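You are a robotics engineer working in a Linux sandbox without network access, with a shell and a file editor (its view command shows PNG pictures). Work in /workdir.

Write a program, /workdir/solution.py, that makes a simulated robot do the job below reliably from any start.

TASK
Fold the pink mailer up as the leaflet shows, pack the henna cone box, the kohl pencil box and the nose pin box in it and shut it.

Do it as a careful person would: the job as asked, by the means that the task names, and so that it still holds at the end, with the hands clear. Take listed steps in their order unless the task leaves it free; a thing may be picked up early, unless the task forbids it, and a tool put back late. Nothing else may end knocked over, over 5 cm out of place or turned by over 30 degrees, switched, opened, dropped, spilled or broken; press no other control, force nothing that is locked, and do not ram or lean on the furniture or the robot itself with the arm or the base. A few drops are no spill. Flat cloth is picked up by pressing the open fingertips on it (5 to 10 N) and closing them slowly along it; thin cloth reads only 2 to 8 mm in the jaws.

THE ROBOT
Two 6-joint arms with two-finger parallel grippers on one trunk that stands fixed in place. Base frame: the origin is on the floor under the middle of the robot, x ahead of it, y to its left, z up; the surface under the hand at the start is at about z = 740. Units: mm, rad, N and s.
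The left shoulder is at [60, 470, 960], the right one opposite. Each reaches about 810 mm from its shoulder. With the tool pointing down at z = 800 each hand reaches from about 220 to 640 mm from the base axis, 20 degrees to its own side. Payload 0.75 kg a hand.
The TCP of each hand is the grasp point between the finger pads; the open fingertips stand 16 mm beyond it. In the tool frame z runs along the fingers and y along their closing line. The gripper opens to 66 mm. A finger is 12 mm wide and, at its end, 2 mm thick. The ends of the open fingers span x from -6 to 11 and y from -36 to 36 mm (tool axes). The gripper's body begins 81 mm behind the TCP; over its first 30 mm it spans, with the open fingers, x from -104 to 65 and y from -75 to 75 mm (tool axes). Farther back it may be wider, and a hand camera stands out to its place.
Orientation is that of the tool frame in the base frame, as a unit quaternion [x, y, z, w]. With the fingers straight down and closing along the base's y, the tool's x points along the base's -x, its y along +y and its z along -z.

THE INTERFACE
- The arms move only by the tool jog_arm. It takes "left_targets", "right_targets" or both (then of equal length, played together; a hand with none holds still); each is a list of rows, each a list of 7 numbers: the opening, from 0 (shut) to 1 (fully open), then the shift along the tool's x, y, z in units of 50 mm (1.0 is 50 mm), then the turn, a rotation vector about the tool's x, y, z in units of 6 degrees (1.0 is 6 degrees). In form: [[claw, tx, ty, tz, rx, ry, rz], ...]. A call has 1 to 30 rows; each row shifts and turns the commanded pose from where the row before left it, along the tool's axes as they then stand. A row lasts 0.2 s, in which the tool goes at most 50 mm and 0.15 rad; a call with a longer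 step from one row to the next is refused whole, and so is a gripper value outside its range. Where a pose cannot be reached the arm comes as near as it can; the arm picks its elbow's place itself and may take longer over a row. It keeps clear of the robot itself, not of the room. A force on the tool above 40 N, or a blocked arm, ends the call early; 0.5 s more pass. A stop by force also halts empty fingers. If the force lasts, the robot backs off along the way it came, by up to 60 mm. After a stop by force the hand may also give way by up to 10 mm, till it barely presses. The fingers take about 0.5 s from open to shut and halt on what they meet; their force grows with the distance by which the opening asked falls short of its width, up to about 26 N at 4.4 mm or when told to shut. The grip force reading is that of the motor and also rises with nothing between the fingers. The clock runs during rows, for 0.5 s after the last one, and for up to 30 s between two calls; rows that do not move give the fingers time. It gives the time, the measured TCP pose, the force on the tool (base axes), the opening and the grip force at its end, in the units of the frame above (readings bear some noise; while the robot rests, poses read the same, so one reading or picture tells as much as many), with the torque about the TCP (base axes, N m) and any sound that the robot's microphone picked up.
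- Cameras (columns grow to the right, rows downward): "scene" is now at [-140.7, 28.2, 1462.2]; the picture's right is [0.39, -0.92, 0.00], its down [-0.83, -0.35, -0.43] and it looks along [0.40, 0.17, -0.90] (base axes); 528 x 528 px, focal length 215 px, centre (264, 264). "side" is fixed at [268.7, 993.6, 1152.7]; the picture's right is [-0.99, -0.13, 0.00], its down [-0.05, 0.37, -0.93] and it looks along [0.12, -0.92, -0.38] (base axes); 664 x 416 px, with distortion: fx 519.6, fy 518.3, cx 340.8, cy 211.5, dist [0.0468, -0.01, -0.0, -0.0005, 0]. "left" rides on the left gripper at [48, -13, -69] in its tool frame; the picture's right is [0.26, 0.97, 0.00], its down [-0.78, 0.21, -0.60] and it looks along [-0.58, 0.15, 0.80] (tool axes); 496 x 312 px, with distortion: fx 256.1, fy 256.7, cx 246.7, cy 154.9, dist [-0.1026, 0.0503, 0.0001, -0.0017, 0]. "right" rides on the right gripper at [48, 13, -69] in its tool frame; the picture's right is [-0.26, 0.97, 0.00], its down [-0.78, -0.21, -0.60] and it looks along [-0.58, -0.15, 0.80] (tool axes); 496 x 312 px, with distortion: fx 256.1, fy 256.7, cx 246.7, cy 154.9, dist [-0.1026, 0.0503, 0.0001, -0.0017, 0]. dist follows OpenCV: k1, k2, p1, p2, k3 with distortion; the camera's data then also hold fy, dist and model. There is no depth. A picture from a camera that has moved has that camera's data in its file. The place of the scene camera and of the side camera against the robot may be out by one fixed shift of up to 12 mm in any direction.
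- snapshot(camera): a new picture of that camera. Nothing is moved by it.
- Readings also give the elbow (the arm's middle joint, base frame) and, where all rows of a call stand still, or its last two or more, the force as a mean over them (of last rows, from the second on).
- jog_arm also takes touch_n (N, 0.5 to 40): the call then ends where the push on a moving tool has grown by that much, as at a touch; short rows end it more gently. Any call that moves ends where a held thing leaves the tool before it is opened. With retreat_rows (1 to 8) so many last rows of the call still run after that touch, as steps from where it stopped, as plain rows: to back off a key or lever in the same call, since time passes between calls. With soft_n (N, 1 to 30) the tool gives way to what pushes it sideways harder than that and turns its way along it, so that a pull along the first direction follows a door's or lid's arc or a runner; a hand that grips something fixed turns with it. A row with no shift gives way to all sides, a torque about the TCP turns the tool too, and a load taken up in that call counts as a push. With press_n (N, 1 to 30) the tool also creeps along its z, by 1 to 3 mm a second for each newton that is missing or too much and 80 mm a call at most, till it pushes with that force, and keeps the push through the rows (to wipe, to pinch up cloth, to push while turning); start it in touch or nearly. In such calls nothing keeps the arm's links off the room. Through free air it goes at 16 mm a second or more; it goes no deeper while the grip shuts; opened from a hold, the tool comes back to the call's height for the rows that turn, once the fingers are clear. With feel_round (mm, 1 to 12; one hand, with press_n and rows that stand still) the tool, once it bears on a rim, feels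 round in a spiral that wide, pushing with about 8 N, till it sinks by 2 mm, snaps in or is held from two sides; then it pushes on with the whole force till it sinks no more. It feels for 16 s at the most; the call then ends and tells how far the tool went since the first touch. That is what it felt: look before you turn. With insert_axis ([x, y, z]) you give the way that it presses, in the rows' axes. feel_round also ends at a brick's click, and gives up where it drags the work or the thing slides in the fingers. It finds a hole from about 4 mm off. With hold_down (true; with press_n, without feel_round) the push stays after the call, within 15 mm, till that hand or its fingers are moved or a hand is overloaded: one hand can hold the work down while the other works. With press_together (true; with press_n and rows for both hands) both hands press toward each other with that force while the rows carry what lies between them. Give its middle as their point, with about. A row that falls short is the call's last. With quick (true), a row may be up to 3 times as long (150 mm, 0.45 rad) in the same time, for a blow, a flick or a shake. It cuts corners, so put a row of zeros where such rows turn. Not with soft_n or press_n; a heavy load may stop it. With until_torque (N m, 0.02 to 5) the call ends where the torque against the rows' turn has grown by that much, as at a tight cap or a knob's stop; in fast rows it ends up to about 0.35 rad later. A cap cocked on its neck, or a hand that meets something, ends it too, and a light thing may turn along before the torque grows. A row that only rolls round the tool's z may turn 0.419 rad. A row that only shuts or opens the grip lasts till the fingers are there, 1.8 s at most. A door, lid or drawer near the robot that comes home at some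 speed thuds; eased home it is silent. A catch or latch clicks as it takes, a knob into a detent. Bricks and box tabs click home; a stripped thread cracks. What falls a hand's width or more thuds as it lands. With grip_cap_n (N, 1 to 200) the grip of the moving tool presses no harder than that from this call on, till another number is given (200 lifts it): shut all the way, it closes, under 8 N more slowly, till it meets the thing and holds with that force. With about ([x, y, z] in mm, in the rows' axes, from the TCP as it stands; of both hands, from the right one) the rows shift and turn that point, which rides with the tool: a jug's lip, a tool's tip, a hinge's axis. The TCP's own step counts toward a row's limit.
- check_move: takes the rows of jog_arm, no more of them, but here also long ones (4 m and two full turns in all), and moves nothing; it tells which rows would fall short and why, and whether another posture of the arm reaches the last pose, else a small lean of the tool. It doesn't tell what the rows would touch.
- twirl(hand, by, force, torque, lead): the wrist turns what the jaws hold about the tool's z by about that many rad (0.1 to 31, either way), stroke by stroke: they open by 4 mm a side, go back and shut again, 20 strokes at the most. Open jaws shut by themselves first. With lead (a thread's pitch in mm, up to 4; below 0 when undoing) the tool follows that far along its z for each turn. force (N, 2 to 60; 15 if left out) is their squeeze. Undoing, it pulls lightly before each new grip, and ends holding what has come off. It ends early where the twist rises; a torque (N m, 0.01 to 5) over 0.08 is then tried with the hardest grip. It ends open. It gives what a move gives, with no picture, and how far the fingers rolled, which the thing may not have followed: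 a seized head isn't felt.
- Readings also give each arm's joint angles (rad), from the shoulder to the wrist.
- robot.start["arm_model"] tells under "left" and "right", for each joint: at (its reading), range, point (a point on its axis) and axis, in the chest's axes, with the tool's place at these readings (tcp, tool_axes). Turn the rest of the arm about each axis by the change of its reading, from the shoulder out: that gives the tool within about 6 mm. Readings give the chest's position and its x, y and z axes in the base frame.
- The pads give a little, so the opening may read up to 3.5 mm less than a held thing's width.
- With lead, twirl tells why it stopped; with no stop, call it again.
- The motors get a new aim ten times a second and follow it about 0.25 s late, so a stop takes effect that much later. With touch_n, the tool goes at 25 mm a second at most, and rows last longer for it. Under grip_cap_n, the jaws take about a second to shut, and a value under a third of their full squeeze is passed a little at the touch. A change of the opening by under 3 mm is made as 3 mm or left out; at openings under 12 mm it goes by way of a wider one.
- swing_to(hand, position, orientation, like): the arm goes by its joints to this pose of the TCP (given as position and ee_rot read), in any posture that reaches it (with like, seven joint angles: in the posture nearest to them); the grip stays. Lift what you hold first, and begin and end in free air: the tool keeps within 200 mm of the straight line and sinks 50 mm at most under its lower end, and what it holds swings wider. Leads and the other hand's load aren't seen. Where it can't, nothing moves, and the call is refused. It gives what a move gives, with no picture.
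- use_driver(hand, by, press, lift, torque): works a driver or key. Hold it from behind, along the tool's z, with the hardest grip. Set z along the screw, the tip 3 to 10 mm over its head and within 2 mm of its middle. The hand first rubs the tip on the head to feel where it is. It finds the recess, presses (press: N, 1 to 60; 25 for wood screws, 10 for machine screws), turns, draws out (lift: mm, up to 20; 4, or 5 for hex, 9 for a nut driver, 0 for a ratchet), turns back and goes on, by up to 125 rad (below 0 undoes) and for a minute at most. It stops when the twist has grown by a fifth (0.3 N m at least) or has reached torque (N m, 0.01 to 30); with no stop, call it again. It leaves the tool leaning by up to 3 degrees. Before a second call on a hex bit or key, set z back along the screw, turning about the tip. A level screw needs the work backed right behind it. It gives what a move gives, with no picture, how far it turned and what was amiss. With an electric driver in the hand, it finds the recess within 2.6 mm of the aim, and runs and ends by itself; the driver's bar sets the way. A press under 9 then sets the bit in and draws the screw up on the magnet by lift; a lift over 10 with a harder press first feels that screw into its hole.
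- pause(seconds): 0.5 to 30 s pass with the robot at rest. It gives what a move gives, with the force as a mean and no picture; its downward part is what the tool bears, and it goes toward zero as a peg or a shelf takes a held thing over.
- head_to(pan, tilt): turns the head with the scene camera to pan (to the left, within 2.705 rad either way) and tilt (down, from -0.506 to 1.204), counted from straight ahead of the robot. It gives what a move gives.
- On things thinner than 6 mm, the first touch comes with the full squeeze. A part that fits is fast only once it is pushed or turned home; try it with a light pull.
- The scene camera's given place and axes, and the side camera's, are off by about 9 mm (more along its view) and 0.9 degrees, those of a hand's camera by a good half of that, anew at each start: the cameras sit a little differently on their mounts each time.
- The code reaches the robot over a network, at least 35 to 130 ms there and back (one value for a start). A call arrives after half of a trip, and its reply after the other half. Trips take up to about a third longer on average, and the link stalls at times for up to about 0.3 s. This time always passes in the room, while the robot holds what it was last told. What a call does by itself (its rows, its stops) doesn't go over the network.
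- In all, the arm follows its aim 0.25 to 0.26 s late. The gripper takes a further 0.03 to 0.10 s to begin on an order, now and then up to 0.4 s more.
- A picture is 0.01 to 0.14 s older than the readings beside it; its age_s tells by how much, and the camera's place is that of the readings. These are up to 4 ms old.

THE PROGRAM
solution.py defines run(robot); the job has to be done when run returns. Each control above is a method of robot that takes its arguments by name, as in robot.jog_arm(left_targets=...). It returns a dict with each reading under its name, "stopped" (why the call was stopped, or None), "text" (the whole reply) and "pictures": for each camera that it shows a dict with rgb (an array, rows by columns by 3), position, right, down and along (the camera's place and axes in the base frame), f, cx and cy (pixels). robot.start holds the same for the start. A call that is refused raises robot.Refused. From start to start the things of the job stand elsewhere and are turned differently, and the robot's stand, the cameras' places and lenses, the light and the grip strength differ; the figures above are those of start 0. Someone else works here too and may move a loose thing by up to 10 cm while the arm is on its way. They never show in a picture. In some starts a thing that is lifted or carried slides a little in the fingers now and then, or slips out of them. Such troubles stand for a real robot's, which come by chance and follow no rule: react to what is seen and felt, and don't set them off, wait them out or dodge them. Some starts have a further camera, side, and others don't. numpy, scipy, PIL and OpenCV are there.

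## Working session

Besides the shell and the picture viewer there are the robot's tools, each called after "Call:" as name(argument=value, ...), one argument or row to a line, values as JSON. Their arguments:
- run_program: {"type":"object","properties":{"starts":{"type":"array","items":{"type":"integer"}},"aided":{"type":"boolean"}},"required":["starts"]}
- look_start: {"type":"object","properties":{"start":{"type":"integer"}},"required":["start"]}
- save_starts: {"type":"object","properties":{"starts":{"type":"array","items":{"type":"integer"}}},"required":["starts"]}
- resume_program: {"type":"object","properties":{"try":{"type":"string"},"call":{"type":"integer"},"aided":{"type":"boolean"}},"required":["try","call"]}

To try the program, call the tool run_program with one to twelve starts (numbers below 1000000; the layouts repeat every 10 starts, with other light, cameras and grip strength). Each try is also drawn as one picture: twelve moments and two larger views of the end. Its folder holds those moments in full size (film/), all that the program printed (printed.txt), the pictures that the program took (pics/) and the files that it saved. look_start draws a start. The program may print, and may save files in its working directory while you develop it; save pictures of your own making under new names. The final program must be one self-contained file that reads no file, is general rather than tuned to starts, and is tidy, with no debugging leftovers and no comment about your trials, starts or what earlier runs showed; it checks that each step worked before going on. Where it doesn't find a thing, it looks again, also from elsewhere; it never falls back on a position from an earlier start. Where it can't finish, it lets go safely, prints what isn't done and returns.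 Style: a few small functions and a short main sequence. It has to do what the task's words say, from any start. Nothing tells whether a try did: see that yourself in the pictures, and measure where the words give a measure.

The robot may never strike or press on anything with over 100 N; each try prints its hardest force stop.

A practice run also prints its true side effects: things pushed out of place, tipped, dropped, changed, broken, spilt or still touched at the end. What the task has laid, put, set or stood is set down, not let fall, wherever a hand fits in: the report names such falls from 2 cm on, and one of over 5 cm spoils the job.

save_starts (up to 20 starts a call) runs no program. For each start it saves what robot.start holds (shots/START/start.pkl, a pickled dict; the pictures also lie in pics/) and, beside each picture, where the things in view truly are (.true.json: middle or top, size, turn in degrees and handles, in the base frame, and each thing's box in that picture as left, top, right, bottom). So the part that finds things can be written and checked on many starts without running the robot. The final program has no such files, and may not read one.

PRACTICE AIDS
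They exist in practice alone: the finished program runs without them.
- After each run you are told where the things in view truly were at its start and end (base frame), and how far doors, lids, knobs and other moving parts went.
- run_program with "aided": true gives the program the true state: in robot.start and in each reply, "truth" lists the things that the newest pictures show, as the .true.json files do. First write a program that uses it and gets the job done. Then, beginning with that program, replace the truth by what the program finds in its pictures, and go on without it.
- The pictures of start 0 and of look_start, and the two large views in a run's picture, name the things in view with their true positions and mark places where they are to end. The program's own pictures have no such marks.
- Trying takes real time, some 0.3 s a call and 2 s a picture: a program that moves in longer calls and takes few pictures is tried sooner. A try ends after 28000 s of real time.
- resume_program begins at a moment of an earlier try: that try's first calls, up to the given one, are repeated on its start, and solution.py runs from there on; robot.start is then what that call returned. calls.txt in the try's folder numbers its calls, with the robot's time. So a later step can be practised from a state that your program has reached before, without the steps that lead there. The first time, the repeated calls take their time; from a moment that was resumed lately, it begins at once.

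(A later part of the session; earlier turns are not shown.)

Call:
run_program(
  starts=[60,61,62,63,64,65,66,67,68,69],
)

```text
start 60: the program ran to its end; ended at 2494 s after 1402 calls; force stops 1, the hardest at 42 N; side effects: none; picture: runs/088_start60/film.png
truly, at the start (base frame, mm): pink mailer middle [354.0, 168.0, 741.0], turned -71.0 degrees; henna cone box middle [318.0, 473.0, 749.0], turned 151.0 degrees; pink mailer inside top [357.0, 169.0, 743.0], turned -71.0 degrees; kohl pencil box middle [429.0, -138.0, 748.0], turned -61.0 degrees; nose pin box middle [543.0, -104.0, 749.0], turned -55.0 degrees; pink mailer left back ear middle [397.0, 310.0, 741.0], turned to 0.0 degrees (shut 90.0, open 0.0); pink mailer left lid wing middle [484.0, 329.0, 741.0], turned to 0.0 degrees (shut 90.0, open 0.0); pink mailer left inner wall middle [290.0, 357.0, 741.0], turned to 0.0 degrees (shut 90.0, open 0.0); pink mailer left wall top middle [301.0, 324.0, 741.0], turned to 0.0 degrees (shut 90.0, open 0.0); pink mailer right front ear middle [310.0, 27.0, 741.0], turned to -0.0 degrees (shut 90.0, open 0.0); pink mailer left outer wall middle [312.0, 291.0, 741.0], turned to -0.0 degrees (shut 90.0, open 0.0); pink mailer right wall top middle [406.0, 12.0, 741.0], turned to 0.0 degrees (shut 90.0, open 0.0); pink mailer right outer wall middle [395.0, 45.0, 741.0], turned to -0.0 degrees (shut 90.0, open 0.0); pink mailer right inner wall middle [417.0, -21.0, 741.0], turned to 0.0 degrees (shut 90.0, open 0.0); pink mailer front wall middle [270.0, 140.0, 741.0], turned to 0.0 degrees (shut 90.0, open 0.0); pink mailer lid middle [519.0, 224.0, 741.0], turned to -0.0 degrees (shut 90.0, open 0.0)
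truly, at the end (base frame, mm): pink mailer middle [356.0, 21.0, 741.0], turned -89.0 degrees; henna cone box middle [352.0, 25.0, 752.0], turned -89.0 degrees; pink mailer inside top [360.0, 21.0, 743.0], turned -89.0 degrees; kohl pencil box middle [353.0, 21.0, 769.0], turned 92.0 degrees; nose pin box middle [356.0, 17.0, 786.0], turned 91.0 degrees; pink mailer left wall top middle [354.0, 116.0, 804.0], turned to 90.5 degrees (shut 90.0, open 0.0); scrap tray middle [373.0, -320.0, 751.0], turned -90.0 degrees; pink mailer right wall top middle [358.0, -74.0, 804.0], turned to 92.8 degrees (shut 90.0, open 0.0); pink mailer left outer wall middle [354.0, 119.0, 773.0], turned to 89.6 degrees (shut 90.0, open 0.0); pink mailer left front ear middle [322.0, 115.0, 772.0], turned to 89.5 degrees (shut 90.0, open 0.0); pink mailer left lid wing middle [355.0, 108.0, 779.0], turned to 89.9 degrees (shut 90.0, open 0.0); pink mailer left inner wall middle [354.0, 112.0, 773.0], turned to 88.8 degrees (shut 90.0, open 0.0); pink mailer right outer wall middle [358.0, -78.0, 773.0], turned to 89.6 degrees (shut 90.0, open 0.0); pink mailer right front ear middle [326.0, -75.0, 772.0], turned to 89.5 degrees (shut 90.0, open 0.0); pink mailer right lid wing middle [359.0, -67.0, 779.0], turned to 89.0 degrees (shut 90.0, open 0.0); pink mailer left back ear middle [385.0, 116.0, 771.0], turned to 89.5 degrees (shut 90.0, open 0.0)
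truly, parts that move: pink mailer left back ear turns from 90 (shut) to 0 (open) degrees: 0 at the start, 0 to 154.8 on the way, 89.5 at the end; pink mailer left lid wing turns from 90 (shut) to 0 (open) degrees: 0 at the start, 0 to 155.9 on the way, 89.9 at the end; pink mailer left inner wall turns from 90 (shut) to 0 (open) degrees: 0 at the start, 0 to 134.8 on the way, 88.8 at the end; pink mailer left wall top turns from 90 (shut) to 0 (open) degrees: 0 at the start, 0 to 93.7 on the way, 90.5 at the end; pink mailer right front ear turns from 90 (shut) to 0 (open) degrees: -0 at the start, -17 to 146.4 on the way, 89.5 at the end; pink mailer left outer wall turns from 90 (shut) to 0 (open) degrees: -0 at the start, -1.4 to 92.1 on the way, 89.6 at the end; pink mailer right wall top turns from 90 (shut) to 0 (open) degrees: 0 at the start, -3.9 to 95.1 on the way, 92.8 at the end; pink mailer right outer wall turns from 90 (shut) to 0 (open) degrees: -0 at the start, -0 to 90.6 on the way, 89.6 at the end
The mailer is folded, packed and shut.

start 61: the program ran to its end; ended at 1897 s after 1118 calls; force stops 0; side effects: none; picture: runs/088_start61/film.png
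truly, at the start (base frame, mm): pink mailer middle [310.0, 72.0, 741.0], turned -54.0 degrees; henna cone box middle [597.0, 389.0, 749.0], turned 56.0 degrees; pink mailer inside top [313.0, 75.0, 743.0], turned -54.0 degrees; kohl pencil box middle [447.0, -253.0, 748.0], turned 32.0 degrees; nose pin box middle [592.0, -83.0, 749.0], turned -147.0 degrees; pink mailer right front ear middle [310.0, -76.0, 741.0], turned to -0.0 degrees (shut 90.0, open 0.0); pink mailer front wall middle [239.0, 21.0, 741.0], turned to 0.0 degrees (shut 90.0, open 0.0); pink mailer right outer wall middle [386.0, -32.0, 741.0], turned to -0.0 degrees (shut 90.0, open 0.0); pink mailer right wall top middle [407.0, -61.0, 741.0], turned to 0.0 degrees (shut 90.0, open 0.0); pink mailer right inner wall middle [427.0, -88.0, 741.0], turned to 0.0 degrees (shut 90.0, open 0.0); pink mailer right back ear middle [450.0, 27.0, 741.0], turned to 0.0 degrees (shut 90.0, open 0.0); pink mailer back wall middle [381.0, 125.0, 741.0], turned to -0.0 degrees (shut 90.0, open 0.0); pink mailer left front ear middle [169.0, 118.0, 741.0], turned to -0.0 degrees (shut 90.0, open 0.0); pink mailer left back ear middle [309.0, 220.0, 741.0], turned to 0.0 degrees (shut 90.0, open 0.0); pink mailer left outer wall middle [233.0, 177.0, 741.0], turned to -0.0 degrees (shut 90.0, open 0.0); pink mailer left wall top middle [212.0, 205.0, 741.0], turned to 0.0 degrees (shut 90.0, open 0.0)
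truly, at the end (base frame, mm): pink mailer middle [371.0, 20.0, 741.0], turned -90.0 degrees; henna cone box middle [369.0, 19.0, 752.0], turned 89.0 degrees; pink mailer inside top [375.0, 20.0, 743.0], turned -90.0 degrees; kohl pencil box middle [370.0, 17.0, 769.0], turned 91.0 degrees; nose pin box middle [370.0, 16.0, 786.0], turned -89.0 degrees; pink mailer left wall top middle [371.0, 115.0, 804.0], turned to 91.3 degrees (shut 90.0, open 0.0); pink mailer right wall top middle [372.0, -76.0, 804.0], turned to 91.3 degrees (shut 90.0, open 0.0); pink mailer left outer wall middle [371.0, 118.0, 773.0], turned to 89.6 degrees (shut 90.0, open 0.0); pink mailer left front ear middle [339.0, 115.0, 772.0], turned to 89.5 degrees (shut 90.0, open 0.0); pink mailer right outer wall middle [372.0, -79.0, 773.0], turned to 89.6 degrees (shut 90.0, open 0.0); pink mailer right front ear middle [340.0, -76.0, 772.0], turned to 89.5 degrees (shut 90.0, open 0.0); pink mailer left lid wing middle [372.0, 106.0, 779.0], turned to 90.7 degrees (shut 90.0, open 0.0); pink mailer left inner wall middle [371.0, 111.0, 773.0], turned to 88.1 degrees (shut 90.0, open 0.0); pink mailer right lid wing middle [373.0, -67.0, 779.0], turned to 90.3 degrees (shut 90.0, open 0.0); pink mailer right inner wall middle [372.0, -72.0, 773.0], turned to 88.1 degrees (shut 90.0, open 0.0); pink mailer left back ear middle [402.0, 115.0, 771.0], turned to 89.5 degrees (shut 90.0, open 0.0)
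truly, parts that move: pink mailer right front ear turns from 90 (shut) to 0 (open) degrees: -0 at the start, -12.9 to 143.7 on the way, 89.5 at the end; pink mailer front wall turns from 90 (shut) to 0 (open) degrees: 0 at the start, 0 to 141.1 on the way, 89.3 at the end; pink mailer right outer wall turns from 90 (shut) to 0 (open) degrees: -0 at the start, -0 to 90.5 on the way, 89.6 at the end; pink mailer right wall top turns from 90 (shut) to 0 (open) degrees: 0 at the start, -3.7 to 94.4 on the way, 91.3 at the end; pink mailer right inner wall turns from 90 (shut) to 0 (open) degrees: 0 at the start, 0 to 139 on the way, 88.1 at the end; pink mailer right back ear turns from 90 (shut) to 0 (open) degrees: 0 at the start, 0 to 156.1 on the way, 89.5 at the end; pink mailer back wall turns from 90 (shut) to 0 (open) degrees: -0 at the start, -0 to 91.2 on the way, 91.1 at the end; pink mailer left front ear turns from 90 (shut) to 0 (open) degrees: -0 at the start, -12.9 to 145.4 on the way, 89.5 at the end
The mailer is folded, packed and shut.

start 62: the program ran to its end; ended at 211 s after 162 calls; force stops 0; side effects: none; picture: runs/088_start62/film.png
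truly, at the start (base frame, mm): pink mailer middle [353.0, 43.0, 741.0], turned -121.0 degrees; henna cone box middle [608.0, 468.0, 749.0], turned -180.0 degrees; pink mailer inside top [356.0, 41.0, 743.0], turned -121.0 degrees; kohl pencil box middle [442.0, -181.0, 751.0], turned 23.0 degrees; nose pin box middle [610.0, -107.0, 751.0], turned -59.0 degrees; pink mailer left front ear middle [339.0, 190.0, 741.0], turned to -0.0 degrees (shut 90.0, open 0.0); pink mailer front wall middle [277.0, 87.0, 741.0], turned to 0.0 degrees (shut 90.0, open 0.0); pink mailer left outer wall middle [419.0, 155.0, 741.0], turned to -0.0 degrees (shut 90.0, open 0.0); pink mailer right back ear middle [366.0, -105.0, 741.0], turned to -0.0 degrees (shut 90.0, open 0.0); pink mailer right outer wall middle [287.0, -69.0, 741.0], turned to -0.0 degrees (shut 90.0, open 0.0); pink mailer left wall top middle [437.0, 185.0, 741.0], turned to 0.0 degrees (shut 90.0, open 0.0); pink mailer right wall top middle [269.0, -99.0, 741.0], turned to -0.0 degrees (shut 90.0, open 0.0); pink mailer right inner wall middle [251.0, -129.0, 741.0], turned to -0.0 degrees (shut 90.0, open 0.0); pink mailer left inner wall middle [454.0, 214.0, 741.0], turned to 0.0 degrees (shut 90.0, open 0.0); pink mailer right lid wing middle [447.0, -141.0, 741.0], turned to -0.0 degrees (shut 90.0, open 0.0); pink mailer back wall middle [429.0, -2.0, 741.0], turned to -0.0 degrees (shut 90.0, open 0.0)
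truly, at the end (base frame, mm): pink mailer middle [549.0, 346.0, 752.0], turned -51.0 degrees; henna cone box middle [608.0, 470.0, 749.0], turned 179.0 degrees; pink mailer inside top [552.0, 349.0, 754.0], turned -51.0 degrees; kohl pencil box middle [325.0, -337.0, 748.0], turned 90.0 degrees; nose pin box middle [564.0, -257.0, 749.0], turned -178.0 degrees; pink mailer front wall middle [481.0, 291.0, 748.0], turned to 0.8 degrees (shut 90.0, open 0.0); pink mailer right front ear middle [557.0, 199.0, 743.0], turned to 1.5 degrees (shut 90.0, open 0.0); scrap tray middle [423.0, -320.0, 751.0], turned -90.0 degrees; pink mailer right outer wall middle [631.0, 245.0, 746.0], turned to 0.5 degrees (shut 90.0, open 0.0); pink mailer left front ear middle [406.0, 385.0, 754.0], turned to 1.1 degrees (shut 90.0, open 0.0); pink mailer right wall top middle [653.0, 218.0, 745.0], turned to 1.1 degrees (shut 90.0, open 0.0); pierced copper dome middle [543.0, -350.0, 769.0], turned 90.0 degrees; pink mailer right inner wall middle [674.0, 192.0, 745.0], turned to 1.2 degrees (shut 90.0, open 0.0); pink mailer left outer wall middle [467.0, 447.0, 758.0], turned to -0.9 degrees (shut 90.0, open 0.0); pink mailer right back ear middle [692.0, 308.0, 751.0], turned to -0.0 degrees (shut 90.0, open 0.0); pink mailer back wall middle [617.0, 402.0, 757.0], turned to -0.6 degrees (shut 90.0, open 0.0)
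truly, parts that move: pink mailer left front ear turns from 90 (shut) to 0 (open) degrees: -0 at the start, -0 to 1.1 on the way, 1.1 at the end; pink mailer front wall turns from 90 (shut) to 0 (open) degrees: 0 at the start, 0 to 0.8 on the way, 0.8 at the end; pink mailer left outer wall turns from 90 (shut) to 0 (open) degrees: -0 at the start, -5.2 to -0 on the way, -0.9 at the end; pink mailer right back ear turns from 90 (shut) to 0 (open) degrees: -0 at the start, -0 to -0 on the way, -0 at the end; pink mailer right outer wall turns from 90 (shut) to 0 (open) degrees: -0 at the start, -0 to 1.2 on the way, 0.5 at the end; pink mailer left wall top turns from 90 (shut) to 0 (open) degrees: 0 at the start, 0 to 0.6 on the way, 0.6 at the end; pink mailer right wall top turns from 90 (shut) to 0 (open) degrees: -0 at the start, -0 to 1.1 on the way, 1.1 at the end; pink mailer right inner wall turns from 90 (shut) to 0 (open) degrees: -0 at the start, -0 to 1.2 on the way, 1.2 at the end
Stopped: the henna cone box is not to be found. Not done: laying it out, folding the front wall and the ears, folding the back and side walls, folding the wings, packing the boxes, shutting the lid.

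start 63: the program ran to its end; ended at 1928 s after 1126 calls; force stops 0; side effects: none; picture: runs/088_start63/film.png
truly, at the start (base frame, mm): pink mailer middle [340.0, -124.0, 741.0], turned -73.0 degrees; henna cone box middle [592.0, 347.0, 749.0], turned 103.0 degrees; pink mailer inside top [344.0, -123.0, 743.0], turned -73.0 degrees; kohl pencil box middle [602.0, -350.0, 748.0], turned -88.0 degrees; nose pin box middle [503.0, -296.0, 749.0], turned 0.0 degrees; pink mailer left back ear middle [386.0, 16.0, 741.0], turned to 0.0 degrees (shut 90.0, open 0.0); pink mailer left outer wall middle [301.0, 0.0, 741.0], turned to -0.0 degrees (shut 90.0, open 0.0); pink mailer left wall top middle [290.0, 33.0, 741.0], turned to 0.0 degrees (shut 90.0, open 0.0); pink mailer left inner wall middle [280.0, 66.0, 741.0], turned to 0.0 degrees (shut 90.0, open 0.0); pink mailer left lid wing middle [473.0, 34.0, 741.0], turned to 0.0 degrees (shut 90.0, open 0.0); pink mailer right wall top middle [389.0, -281.0, 741.0], turned to 0.0 degrees (shut 90.0, open 0.0); pink mailer right inner wall middle [400.0, -314.0, 741.0], turned to 0.0 degrees (shut 90.0, open 0.0); pink mailer left front ear middle [221.0, -36.0, 741.0], turned to -0.0 degrees (shut 90.0, open 0.0); pink mailer right outer wall middle [379.0, -248.0, 741.0], turned to -0.0 degrees (shut 90.0, open 0.0); pink mailer right front ear middle [293.0, -264.0, 741.0], turned to -0.0 degrees (shut 90.0, open 0.0); pink mailer back wall middle [424.0, -98.0, 741.0], turned to -0.0 degrees (shut 90.0, open 0.0)
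truly, at the end (base frame, mm): pink mailer middle [357.0, 17.0, 741.0], turned -91.0 degrees; henna cone box middle [358.0, 21.0, 752.0], turned -91.0 degrees; pink mailer inside top [361.0, 17.0, 743.0], turned -91.0 degrees; kohl pencil box middle [352.0, 14.0, 769.0], turned 90.0 degrees; nose pin box middle [352.0, 12.0, 786.0], turned -93.0 degrees; pink mailer left wall top middle [358.0, 113.0, 804.0], turned to 90.9 degrees (shut 90.0, open 0.0); pink mailer right wall top middle [356.0, -78.0, 804.0], turned to 92.9 degrees (shut 90.0, open 0.0); pink mailer left outer wall middle [358.0, 116.0, 773.0], turned to 89.6 degrees (shut 90.0, open 0.0); pink mailer left front ear middle [326.0, 113.0, 772.0], turned to 89.5 degrees (shut 90.0, open 0.0); pink mailer right outer wall middle [356.0, -81.0, 773.0], turned to 89.6 degrees (shut 90.0, open 0.0); pink mailer left lid wing middle [358.0, 104.0, 779.0], turned to 91.2 degrees (shut 90.0, open 0.0); pink mailer right front ear middle [324.0, -77.0, 772.0], turned to 89.5 degrees (shut 90.0, open 0.0); pink mailer left inner wall middle [358.0, 109.0, 773.0], turned to 88.5 degrees (shut 90.0, open 0.0); pink mailer right lid wing middle [357.0, -70.0, 779.0], turned to 90.0 degrees (shut 90.0, open 0.0); pink mailer right inner wall middle [356.0, -74.0, 773.0], turned to 86.5 degrees (shut 90.0, open 0.0); pink mailer left back ear middle [388.0, 112.0, 771.0], turned to 89.5 degrees (shut 90.0, open 0.0)
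truly, parts that move: pink mailer left back ear turns from 90 (shut) to 0 (open) degrees: 0 at the start, 0 to 156.6 on the way, 89.5 at the end; pink mailer left outer wall turns from 90 (shut) to 0 (open) degrees: -0 at the start, -0 to 93.2 on the way, 89.6 at the end; pink mailer left wall top turns from 90 (shut) to 0 (open) degrees: 0 at the start, -0.9 to 93.9 on the way, 90.9 at the end; pink mailer left inner wall turns from 90 (shut) to 0 (open) degrees: 0 at the start, 0 to 134.8 on the way, 88.5 at the end; pink mailer left lid wing turns from 90 (shut) to 0 (open) degrees: 0 at the start, 0 to 157.5 on the way, 91.2 at the end; pink mailer right wall top turns from 90 (shut) to 0 (open) degrees: 0 at the start, -4.8 to 95 on the way, 92.9 at the end; pink mailer right inner wall turns from 90 (shut) to 0 (open) degrees: 0 at the start, -0.4 to 139.2 on the way, 86.5 at the end; pink mailer left front ear turns from 90 (shut) to 0 (open) degrees: -0 at the start, -12.7 to 142.6 on the way, 89.5 at the end
The mailer is folded, packed and shut.

start 64: the program ran to its end; ended at 2025 s after 1140 calls; force stops 0; side effects: none; picture: runs/088_start64/film.png
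truly, at the start (base frame, mm): pink mailer middle [342.0, 54.0, 741.0], turned -75.0 degrees; henna cone box middle [564.0, 334.0, 749.0], turned -67.0 degrees; pink mailer inside top [345.0, 55.0, 743.0], turned -75.0 degrees; kohl pencil box middle [605.0, -302.0, 748.0], turned -153.0 degrees; nose pin box middle [474.0, -277.0, 749.0], turned -56.0 degrees; pink mailer left outer wall middle [309.0, 180.0, 741.0], turned to -0.0 degrees (shut 90.0, open 0.0); pink mailer back wall middle [427.0, 76.0, 741.0], turned to -0.0 degrees (shut 90.0, open 0.0); pink mailer left back ear middle [395.0, 192.0, 741.0], turned to 0.0 degrees (shut 90.0, open 0.0); pink mailer left wall top middle [300.0, 214.0, 741.0], turned to 0.0 degrees (shut 90.0, open 0.0); pink mailer front wall middle [257.0, 32.0, 741.0], turned to 0.0 degrees (shut 90.0, open 0.0); pink mailer left front ear middle [227.0, 149.0, 741.0], turned to -0.0 degrees (shut 90.0, open 0.0); pink mailer right inner wall middle [392.0, -138.0, 741.0], turned to 0.0 degrees (shut 90.0, open 0.0); pink mailer right wall top middle [383.0, -105.0, 741.0], turned to 0.0 degrees (shut 90.0, open 0.0); pink mailer right front ear middle [288.0, -84.0, 741.0], turned to -0.0 degrees (shut 90.0, open 0.0); pink mailer left inner wall middle [291.0, 247.0, 741.0], turned to 0.0 degrees (shut 90.0, open 0.0); pink mailer right outer wall middle [374.0, -72.0, 741.0], turned to -0.0 degrees (shut 90.0, open 0.0)
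truly, at the end (base frame, mm): pink mailer middle [348.0, 21.0, 741.0], turned -93.0 degrees; henna cone box middle [345.0, 22.0, 752.0], turned 87.0 degrees; pink mailer inside top [352.0, 20.0, 743.0], turned -93.0 degrees; kohl pencil box middle [343.0, 19.0, 769.0], turned -93.0 degrees; nose pin box middle [342.0, 18.0, 786.0], turned -92.0 degrees; pink mailer left wall top middle [353.0, 116.0, 804.0], turned to 90.7 degrees (shut 90.0, open 0.0); pink mailer right wall top middle [342.0, -74.0, 804.0], turned to 92.9 degrees (shut 90.0, open 0.0); pink mailer left outer wall middle [354.0, 119.0, 773.0], turned to 89.6 degrees (shut 90.0, open 0.0); pink mailer left front ear middle [322.0, 117.0, 772.0], turned to 89.5 degrees (shut 90.0, open 0.0); pink mailer left lid wing middle [354.0, 107.0, 779.0], turned to 90.9 degrees (shut 90.0, open 0.0); pink mailer left inner wall middle [353.0, 112.0, 773.0], turned to 88.6 degrees (shut 90.0, open 0.0); pink mailer right outer wall middle [342.0, -78.0, 773.0], turned to 89.6 degrees (shut 90.0, open 0.0); pink mailer left back ear middle [384.0, 114.0, 771.0], turned to 89.5 degrees (shut 90.0, open 0.0); pink mailer right lid wing middle [343.0, -66.0, 779.0], turned to 90.3 degrees (shut 90.0, open 0.0); pink mailer right inner wall middle [342.0, -71.0, 773.0], turned to 86.4 degrees (shut 90.0, open 0.0); pink mailer right front ear middle [310.0, -72.0, 772.0], turned to 89.5 degrees (shut 90.0, open 0.0)
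truly, parts that move: pink mailer left outer wall turns from 90 (shut) to 0 (open) degrees: -0 at the start, -0 to 93.7 on the way, 89.6 at the end; pink mailer back wall turns from 90 (shut) to 0 (open) degrees: -0 at the start, -0 to 91.2 on the way, 91.1 at the end; pink mailer left back ear turns from 90 (shut) to 0 (open) degrees: 0 at the start, 0 to 157 on the way, 89.5 at the end; pink mailer left wall top turns from 90 (shut) to 0 (open) degrees: 0 at the start, -0.8 to 94 on the way, 90.7 at the end; pink mailer front wall turns from 90 (shut) to 0 (open) degrees: 0 at the start, 0 to 141.1 on the way, 89.2 at the end; pink mailer left front ear turns from 90 (shut) to 0 (open) degrees: -0 at the start, -12.8 to 144.6 on the way, 89.5 at the end; pink mailer right inner wall turns from 90 (shut) to 0 (open) degrees: 0 at the start, 0 to 136.5 on the way, 86.4 at the end; pink mailer right wall top turns from 90 (shut) to 0 (open) degrees: 0 at the start, -4.2 to 95 on the way, 92.9 at the end
The mailer is folded, packed and shut.

start 65: the program ran to its end; ended at 2141 s after 1195 calls; force stops 0; side effects: none; picture: runs/088_start65/film.png
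truly, at the start (base frame, mm): pink mailer middle [317.0, 130.0, 741.0], turned -60.0 degrees; henna cone box middle [349.0, 485.0, 749.0], turned 52.0 degrees; pink mailer inside top [321.0, 132.0, 743.0], turned -60.0 degrees; kohl pencil box middle [323.0, -151.0, 748.0], turned 146.0 degrees; nose pin box middle [515.0, -154.0, 749.0], turned -10.0 degrees; pink mailer right front ear middle [302.0, -18.0, 741.0], turned to -0.0 degrees (shut 90.0, open 0.0); pink mailer right inner wall middle [416.0, -43.0, 741.0], turned to 0.0 degrees (shut 90.0, open 0.0); pink mailer right wall top middle [399.0, -13.0, 741.0], turned to 0.0 degrees (shut 90.0, open 0.0); pink mailer right outer wall middle [382.0, 17.0, 741.0], turned to -0.0 degrees (shut 90.0, open 0.0); pink mailer left lid wing middle [414.0, 312.0, 741.0], turned to 0.0 degrees (shut 90.0, open 0.0); pink mailer left back ear middle [333.0, 277.0, 741.0], turned to 0.0 degrees (shut 90.0, open 0.0); pink mailer lid middle [468.0, 216.0, 741.0], turned to -0.0 degrees (shut 90.0, open 0.0); pink mailer back wall middle [394.0, 174.0, 741.0], turned to -0.0 degrees (shut 90.0, open 0.0); pink mailer right back ear middle [452.0, 69.0, 741.0], turned to 0.0 degrees (shut 90.0, open 0.0); pink mailer left outer wall middle [252.0, 242.0, 741.0], turned to -0.0 degrees (shut 90.0, open 0.0); pink mailer left wall top middle [235.0, 273.0, 741.0], turned to 0.0 degrees (shut 90.0, open 0.0)
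truly, at the end (base frame, mm): pink mailer middle [368.0, 14.0, 741.0], turned -92.0 degrees; henna cone box middle [367.0, 11.0, 752.0], turned 87.0 degrees; pink mailer inside top [372.0, 14.0, 743.0], turned -92.0 degrees; kohl pencil box middle [366.0, 14.0, 769.0], turned 89.0 degrees; nose pin box middle [368.0, 9.0, 786.0], turned -91.0 degrees; scrap tray middle [373.0, -320.0, 751.0], turned -90.0 degrees; pink mailer left wall top middle [371.0, 109.0, 805.0], turned to 90.2 degrees (shut 90.0, open 0.0); pink mailer right wall top middle [365.0, -81.0, 804.0], turned to 92.0 degrees (shut 90.0, open 0.0); pink mailer left front ear middle [339.0, 110.0, 772.0], turned to 89.5 degrees (shut 90.0, open 0.0); pink mailer left outer wall middle [371.0, 113.0, 773.0], turned to 89.6 degrees (shut 90.0, open 0.0); pink mailer right outer wall middle [365.0, -84.0, 773.0], turned to 89.6 degrees (shut 90.0, open 0.0); pink mailer right front ear middle [333.0, -80.0, 772.0], turned to 89.5 degrees (shut 90.0, open 0.0); pink mailer left lid wing middle [372.0, 102.0, 779.0], turned to 89.0 degrees (shut 90.0, open 0.0); pink mailer right lid wing middle [366.0, -72.0, 779.0], turned to 91.1 degrees (shut 90.0, open 0.0); pink mailer left inner wall middle [371.0, 106.0, 773.0], turned to 89.1 degrees (shut 90.0, open 0.0); pink mailer right inner wall middle [365.0, -77.0, 773.0], turned to 87.3 degrees (shut 90.0, open 0.0)
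truly, parts that move: pink mailer right front ear turns from 90 (shut) to 0 (open) degrees: -0 at the start, -13.2 to 143.6 on the way, 89.5 at the end; pink mailer right inner wall turns from 90 (shut) to 0 (open) degrees: 0 at the start, 0 to 139.3 on the way, 87.3 at the end; pink mailer right wall top turns from 90 (shut) to 0 (open) degrees: 0 at the start, -1.5 to 94.9 on the way, 92 at the end; pink mailer right outer wall turns from 90 (shut) to 0 (open) degrees: -0 at the start, -0 to 90.5 on the way, 89.6 at the end; pink mailer left lid wing turns from 90 (shut) to 0 (open) degrees: 0 at the start, 0 to 155.6 on the way, 89 at the end; pink mailer left back ear turns from 90 (shut) to 0 (open) degrees: 0 at the start, 0 to 155.8 on the way, 89.5 at the end; pink mailer lid turns from 90 (shut) to 0 (open) degrees: -0 at the start, -96.4 to 91.2 on the way, 91.2 at the end; pink mailer back wall turns from 90 (shut) to 0 (open) degrees: -0 at the start, -0 to 91.2 on the way, 91.2 at the end
The mailer is folded, packed and shut.

start 66: the program ran to its end; ended at 2068 s after 1205 calls; force stops 0; side effects: none; picture: runs/088_start66/film.png
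truly, at the start (base frame, mm): pink mailer middle [330.0, 42.0, 741.0], turned -94.0 degrees; henna cone box middle [614.0, 385.0, 749.0], turned -178.0 degrees; pink mailer inside top [334.0, 42.0, 743.0], turned -94.0 degrees; kohl pencil box middle [559.0, -178.0, 748.0], turned -93.0 degrees; nose pin box middle [668.0, -114.0, 749.0], turned 90.0 degrees; pink mailer left wall top middle [341.0, 207.0, 741.0], turned to 0.0 degrees (shut 90.0, open 0.0); pink mailer left inner wall middle [343.0, 241.0, 741.0], turned to 0.0 degrees (shut 90.0, open 0.0); pink mailer left outer wall middle [339.0, 172.0, 741.0], turned to -0.0 degrees (shut 90.0, open 0.0); pink mailer right outer wall middle [322.0, -87.0, 741.0], turned to -0.0 degrees (shut 90.0, open 0.0); pink mailer right front ear middle [236.0, -72.0, 741.0], turned to -0.0 degrees (shut 90.0, open 0.0); pink mailer right wall top middle [320.0, -122.0, 741.0], turned to 0.0 degrees (shut 90.0, open 0.0); pink mailer right inner wall middle [317.0, -156.0, 741.0], turned to 0.0 degrees (shut 90.0, open 0.0); pink mailer left back ear middle [424.0, 157.0, 741.0], turned to 0.0 degrees (shut 90.0, open 0.0); pink mailer left front ear middle [252.0, 168.0, 741.0], turned to -0.0 degrees (shut 90.0, open 0.0); pink mailer right back ear middle [409.0, -83.0, 741.0], turned to 0.0 degrees (shut 90.0, open 0.0); pink mailer front wall middle [243.0, 48.0, 741.0], turned to -0.0 degrees (shut 90.0, open 0.0)
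truly, at the end (base frame, mm): pink mailer middle [366.0, 18.0, 741.0], turned -90.0 degrees; henna cone box middle [366.0, 19.0, 752.0], turned 90.0 degrees; pink mailer inside top [370.0, 18.0, 743.0], turned -90.0 degrees; kohl pencil box middle [366.0, 15.0, 769.0], turned -90.0 degrees; nose pin box middle [366.0, 16.0, 786.0], turned -89.0 degrees; pink mailer left wall top middle [366.0, 114.0, 804.0], turned to 92.1 degrees (shut 90.0, open 0.0); pink mailer right wall top middle [366.0, -77.0, 804.0], turned to 92.6 degrees (shut 90.0, open 0.0); scrap tray middle [423.0, -320.0, 751.0], turned -90.0 degrees; pink mailer left outer wall middle [366.0, 117.0, 773.0], turned to 89.6 degrees (shut 90.0, open 0.0); pink mailer right outer wall middle [366.0, -80.0, 773.0], turned to 89.6 degrees (shut 90.0, open 0.0); pink mailer left front ear middle [334.0, 113.0, 772.0], turned to 89.5 degrees (shut 90.0, open 0.0); pink mailer right front ear middle [334.0, -77.0, 772.0], turned to 89.5 degrees (shut 90.0, open 0.0); pink mailer left lid wing middle [367.0, 106.0, 779.0], turned to 89.0 degrees (shut 90.0, open 0.0); pink mailer right lid wing middle [367.0, -69.0, 779.0], turned to 90.2 degrees (shut 90.0, open 0.0); pink mailer left inner wall middle [366.0, 110.0, 773.0], turned to 87.3 degrees (shut 90.0, open 0.0); pink mailer right inner wall middle [366.0, -73.0, 773.0], turned to 86.7 degrees (shut 90.0, open 0.0)
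truly, parts that move: pink mailer left wall top turns from 90 (shut) to 0 (open) degrees: 0 at the start, -3.5 to 94.9 on the way, 92.1 at the end; pink mailer left inner wall turns from 90 (shut) to 0 (open) degrees: 0 at the start, 0 to 135 on the way, 87.3 at the end; pink mailer left outer wall turns from 90 (shut) to 0 (open) degrees: -0 at the start, -0 to 92.4 on the way, 89.6 at the end; pink mailer right outer wall turns from 90 (shut) to 0 (open) degrees: -0 at the start, -0 to 90.5 on the way, 89.6 at the end; pink mailer right front ear turns from 90 (shut) to 0 (open) degrees: -0 at the start, -12.1 to 143.6 on the way, 89.5 at the end; pink mailer right wall top turns from 90 (shut) to 0 (open) degrees: 0 at the start, -4.9 to 95 on the way, 92.6 at the end; pink mailer right inner wall turns from 90 (shut) to 0 (open) degrees: 0 at the start, 0 to 139.9 on the way, 86.7 at the end; pink mailer left back ear turns from 90 (shut) to 0 (open) degrees: 0 at the start, 0 to 160.4 on the way, 89.5 at the end
The mailer is folded, packed and shut.

start 67: the program ran to its end; ended at 2062 s after 1229 calls; force stops 0; side effects: none; picture: runs/088_start67/film.png
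truly, at the start (base frame, mm): pink mailer middle [291.0, 118.0, 741.0], turned -97.0 degrees; henna cone box middle [363.0, 471.0, 749.0], turned -127.0 degrees; pink mailer inside top [295.0, 117.0, 743.0], turned -97.0 degrees; kohl pencil box middle [346.0, -159.0, 748.0], turned -115.0 degrees; nose pin box middle [580.0, -183.0, 749.0], turned -66.0 degrees; pink mailer left inner wall middle [315.0, 315.0, 741.0], turned to 0.0 degrees (shut 90.0, open 0.0); pink mailer left back ear middle [392.0, 226.0, 741.0], turned to 0.0 degrees (shut 90.0, open 0.0); pink mailer left wall top middle [311.0, 281.0, 741.0], turned to 0.0 degrees (shut 90.0, open 0.0); pink mailer left outer wall middle [307.0, 247.0, 741.0], turned to -0.0 degrees (shut 90.0, open 0.0); pink mailer left lid wing middle [478.0, 206.0, 741.0], turned to 0.0 degrees (shut 90.0, open 0.0); pink mailer left front ear middle [220.0, 247.0, 741.0], turned to -0.0 degrees (shut 90.0, open 0.0); pink mailer right wall top middle [271.0, -46.0, 741.0], turned to 0.0 degrees (shut 90.0, open 0.0); pink mailer right inner wall middle [267.0, -80.0, 741.0], turned to 0.0 degrees (shut 90.0, open 0.0); pink mailer right outer wall middle [275.0, -11.0, 741.0], turned to -0.0 degrees (shut 90.0, open 0.0); pink mailer back wall middle [379.0, 107.0, 741.0], turned to -0.0 degrees (shut 90.0, open 0.0); pink mailer right back ear middle [363.0, -12.0, 741.0], turned to 0.0 degrees (shut 90.0, open 0.0)
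truly, at the end (base frame, mm): pink mailer middle [360.0, 17.0, 741.0], turned -90.0 degrees; henna cone box middle [362.0, 20.0, 752.0], turned -92.0 degrees; pink mailer inside top [364.0, 17.0, 743.0], turned -90.0 degrees; kohl pencil box middle [358.0, 17.0, 769.0], turned -90.0 degrees; nose pin box middle [356.0, 17.0, 786.0], turned -89.0 degrees; pink mailer right wall top middle [359.0, -78.0, 804.0], turned to 90.5 degrees (shut 90.0, open 0.0); pink mailer left wall top middle [360.0, 112.0, 804.0], turned to 90.8 degrees (shut 90.0, open 0.0); scrap tray middle [373.0, -320.0, 751.0], turned -90.0 degrees; pink mailer right outer wall middle [359.0, -82.0, 773.0], turned to 89.6 degrees (shut 90.0, open 0.0); pink mailer right front ear middle [327.0, -78.0, 772.0], turned to 89.5 degrees (shut 90.0, open 0.0); pink mailer left outer wall middle [360.0, 116.0, 773.0], turned to 89.6 degrees (shut 90.0, open 0.0); pink mailer right lid wing middle [360.0, -70.0, 779.0], turned to 89.2 degrees (shut 90.0, open 0.0); pink mailer left front ear middle [328.0, 112.0, 772.0], turned to 89.5 degrees (shut 90.0, open 0.0); pink mailer right inner wall middle [359.0, -74.0, 773.0], turned to 88.9 degrees (shut 90.0, open 0.0); pink mailer left lid wing middle [361.0, 104.0, 779.0], turned to 90.3 degrees (shut 90.0, open 0.0); pink mailer left inner wall middle [360.0, 108.0, 773.0], turned to 88.5 degrees (shut 90.0, open 0.0)
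truly, parts that move: pink mailer left inner wall turns from 90 (shut) to 0 (open) degrees: 0 at the start, 0 to 135.4 on the way, 88.5 at the end; pink mailer left back ear turns from 90 (shut) to 0 (open) degrees: 0 at the start, 0 to 155.8 on the way, 89.5 at the end; pink mailer left wall top turns from 90 (shut) to 0 (open) degrees: 0 at the start, -1.3 to 93.7 on the way, 90.8 at the end; pink mailer left outer wall turns from 90 (shut) to 0 (open) degrees: -0 at the start, -0 to 92.9 on the way, 89.6 at the end; pink mailer left lid wing turns from 90 (shut) to 0 (open) degrees: 0 at the start, 0 to 156.7 on the way, 90.3 at the end; pink mailer left front ear turns from 90 (shut) to 0 (open) degrees: -0 at the start, -11.7 to 144.6 on the way, 89.5 at the end; pink mailer right wall top turns from 90 (shut) to 0 (open) degrees: 0 at the start, -3.6 to 93.1 on the way, 90.5 at the end; pink mailer right inner wall turns from 90 (shut) to 0 (open) degrees: 0 at the start, 0 to 137.2 on the way, 88.9 at the end
The right hand lets go to try again: what was held left the fingers
Stopped: the lid does not stay shut. Not done: shutting the lid.

start 68: the program ran to its end; ended at 1872 s after 1094 calls; force stops 0; side effects: none; picture: runs/088_start68/film.png
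truly, at the start (base frame, mm): pink mailer middle [354.0, 17.0, 741.0], turned -116.0 degrees; henna cone box middle [606.0, 277.0, 749.0], turned -106.0 degrees; pink mailer inside top [358.0, 15.0, 743.0], turned -116.0 degrees; kohl pencil box middle [584.0, -280.0, 748.0], turned -86.0 degrees; nose pin box middle [356.0, -233.0, 749.0], turned -170.0 degrees; pink mailer right back ear middle [379.0, -129.0, 741.0], turned to 0.0 degrees (shut 90.0, open 0.0); pink mailer right inner wall middle [266.0, -162.0, 741.0], turned to 0.0 degrees (shut 90.0, open 0.0); pink mailer right wall top middle [281.0, -131.0, 741.0], turned to 0.0 degrees (shut 90.0, open 0.0); pink mailer right lid wing middle [462.0, -159.0, 741.0], turned to 0.0 degrees (shut 90.0, open 0.0); pink mailer right outer wall middle [297.0, -100.0, 741.0], turned to -0.0 degrees (shut 90.0, open 0.0); pink mailer front wall middle [275.0, 56.0, 741.0], turned to 0.0 degrees (shut 90.0, open 0.0); pink mailer left front ear middle [329.0, 163.0, 741.0], turned to -0.0 degrees (shut 90.0, open 0.0); pink mailer right front ear middle [223.0, -52.0, 741.0], turned to -0.0 degrees (shut 90.0, open 0.0); pink mailer back wall middle [433.0, -22.0, 741.0], turned to -0.0 degrees (shut 90.0, open 0.0); pink mailer left outer wall middle [412.0, 134.0, 741.0], turned to -0.0 degrees (shut 90.0, open 0.0); pink mailer lid middle [511.0, -60.0, 741.0], turned to -0.0 degrees (shut 90.0, open 0.0)
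truly, at the end (base frame, mm): pink mailer middle [364.0, 20.0, 741.0], turned -90.0 degrees; henna cone box middle [364.0, 24.0, 752.0], turned -91.0 degrees; pink mailer inside top [368.0, 20.0, 743.0], turned -90.0 degrees; kohl pencil box middle [367.0, 19.0, 769.0], turned -91.0 degrees; nose pin box middle [366.0, 20.0, 786.0], turned 90.0 degrees; pink mailer left wall top middle [365.0, 115.0, 804.0], turned to 91.1 degrees (shut 90.0, open 0.0); pink mailer right wall top middle [364.0, -76.0, 804.0], turned to 91.6 degrees (shut 90.0, open 0.0); pink mailer left outer wall middle [365.0, 118.0, 773.0], turned to 89.6 degrees (shut 90.0, open 0.0); pink mailer left front ear middle [333.0, 115.0, 772.0], turned to 89.5 degrees (shut 90.0, open 0.0); pink mailer right outer wall middle [364.0, -79.0, 773.0], turned to 89.6 degrees (shut 90.0, open 0.0); pink mailer left lid wing middle [366.0, 107.0, 779.0], turned to 89.9 degrees (shut 90.0, open 0.0); pink mailer right front ear middle [332.0, -75.0, 772.0], turned to 89.5 degrees (shut 90.0, open 0.0); pink mailer left inner wall middle [365.0, 111.0, 773.0], turned to 88.3 degrees (shut 90.0, open 0.0); pink mailer right lid wing middle [365.0, -67.0, 779.0], turned to 90.2 degrees (shut 90.0, open 0.0); pink mailer right inner wall middle [364.0, -72.0, 773.0], turned to 87.8 degrees (shut 90.0, open 0.0); pink mailer left back ear middle [396.0, 115.0, 771.0], turned to 89.5 degrees (shut 90.0, open 0.0)
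truly, parts that move: pink mailer right back ear turns from 90 (shut) to 0 (open) degrees: 0 at the start, 0 to 154.9 on the way, 89.5 at the end; pink mailer right inner wall turns from 90 (shut) to 0 (open) degrees: 0 at the start, 0 to 139.4 on the way, 87.8 at the end; pink mailer right wall top turns from 90 (shut) to 0 (open) degrees: 0 at the start, -3.1 to 94.6 on the way, 91.6 at the end; pink mailer right lid wing turns from 90 (shut) to 0 (open) degrees: 0 at the start, 0 to 156.4 on the way, 90.2 at the end; pink mailer right outer wall turns from 90 (shut) to 0 (open) degrees: -0 at the start, -0 to 90.5 on the way, 89.6 at the end; pink mailer front wall turns from 90 (shut) to 0 (open) degrees: 0 at the start, 0 to 142.2 on the way, 89.2 at the end; pink mailer left front ear turns from 90 (shut) to 0 (open) degrees: -0 at the start, -15.8 to 142.9 on the way, 89.5 at the end; pink mailer right front ear turns from 90 (shut) to 0 (open) degrees: -0 at the start, -15.8 to 146.9 on the way, 89.5 at the end
The left hand lets go to try again: what was held left the fingers
The mailer is folded, packed and shut.

start 69: the program ran to its end; ended at 1983 s after 1179 calls; force stops 0; side effects: none; picture: runs/088_start69/film.png
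truly, at the start (base frame, mm): pink mailer middle [297.0, 85.0, 741.0], turned -77.0 degrees; henna cone box middle [440.0, 471.0, 749.0], turned -11.0 degrees; pink mailer inside top [301.0, 86.0, 743.0], turned -77.0 degrees; kohl pencil box middle [581.0, -70.0, 748.0], turned 104.0 degrees; nose pin box middle [451.0, -140.0, 749.0], turned -161.0 degrees; pink mailer right front ear middle [239.0, -51.0, 741.0], turned to -0.0 degrees (shut 90.0, open 0.0); pink mailer right wall top middle [334.0, -76.0, 741.0], turned to 0.0 degrees (shut 90.0, open 0.0); pink mailer right outer wall middle [326.0, -42.0, 741.0], turned to -0.0 degrees (shut 90.0, open 0.0); pink mailer right inner wall middle [341.0, -109.0, 741.0], turned to 0.0 degrees (shut 90.0, open 0.0); pink mailer right back ear middle [408.0, -13.0, 741.0], turned to 0.0 degrees (shut 90.0, open 0.0); pink mailer front wall middle [212.0, 65.0, 741.0], turned to 0.0 degrees (shut 90.0, open 0.0); pink mailer back wall middle [383.0, 104.0, 741.0], turned to -0.0 degrees (shut 90.0, open 0.0); pink mailer left back ear middle [356.0, 221.0, 741.0], turned to 0.0 degrees (shut 90.0, open 0.0); pink mailer right lid wing middle [492.0, 16.0, 741.0], turned to 0.0 degrees (shut 90.0, open 0.0); pink mailer left lid wing middle [444.0, 231.0, 741.0], turned to 0.0 degrees (shut 90.0, open 0.0); pink mailer left outer wall middle [269.0, 212.0, 741.0], turned to -0.0 degrees (shut 90.0, open 0.0)
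truly, at the end (base frame, mm): pink mailer middle [355.0, 23.0, 741.0], turned -90.0 degrees; henna cone box middle [352.0, 21.0, 752.0], turned 90.0 degrees; pink mailer inside top [359.0, 23.0, 743.0], turned -90.0 degrees; kohl pencil box middle [352.0, 20.0, 769.0], turned 90.0 degrees; nose pin box middle [353.0, 22.0, 786.0], turned -92.0 degrees; scrap tray middle [374.0, -320.0, 751.0], turned -90.0 degrees; pink mailer left wall top middle [355.0, 118.0, 804.0], turned to 91.2 degrees (shut 90.0, open 0.0); pink mailer right wall top middle [355.0, -72.0, 804.0], turned to 92.9 degrees (shut 90.0, open 0.0); pink mailer left outer wall middle [355.0, 121.0, 773.0], turned to 89.6 degrees (shut 90.0, open 0.0); pink mailer left front ear middle [323.0, 118.0, 772.0], turned to 89.5 degrees (shut 90.0, open 0.0); pink mailer left lid wing middle [356.0, 109.0, 779.0], turned to 91.2 degrees (shut 90.0, open 0.0); pink mailer left inner wall middle [355.0, 114.0, 773.0], turned to 88.1 degrees (shut 90.0, open 0.0); pink mailer right outer wall middle [355.0, -76.0, 773.0], turned to 89.6 degrees (shut 90.0, open 0.0); pink mailer left back ear middle [386.0, 118.0, 771.0], turned to 89.5 degrees (shut 90.0, open 0.0); pink mailer right front ear middle [323.0, -72.0, 772.0], turned to 89.5 degrees (shut 90.0, open 0.0); pink mailer right lid wing middle [356.0, -64.0, 779.0], turned to 90.8 degrees (shut 90.0, open 0.0)
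truly, parts that move: pink mailer right front ear turns from 90 (shut) to 0 (open) degrees: -0 at the start, -10.7 to 143.2 on the way, 89.5 at the end; pink mailer right wall top turns from 90 (shut) to 0 (open) degrees: 0 at the start, -3.9 to 94.9 on the way, 92.9 at the end; pink mailer right outer wall turns from 90 (shut) to 0 (open) degrees: -0 at the start, -0 to 90.5 on the way, 89.6 at the end; pink mailer right inner wall turns from 90 (shut) to 0 (open) degrees: 0 at the start, 0 to 138 on the way, 86.4 at the end; pink mailer right back ear turns from 90 (shut) to 0 (open) degrees: 0 at the start, 0 to 156.6 on the way, 89.5 at the end; pink mailer front wall turns from 90 (shut) to 0 (open) degrees: 0 at the start, 0 to 140.1 on the way, 89.2 at the end; pink mailer back wall turns from 90 (shut) to 0 (open) degrees: -0 at the start, -0 to 91.2 on the way, 91.1 at the end; pink mailer left back ear turns from 90 (shut) to 0 (open) degrees: 0 at the start, 0 to 151.5 on the way, 89.5 at the end
The mailer is folded, packed and shut.
```

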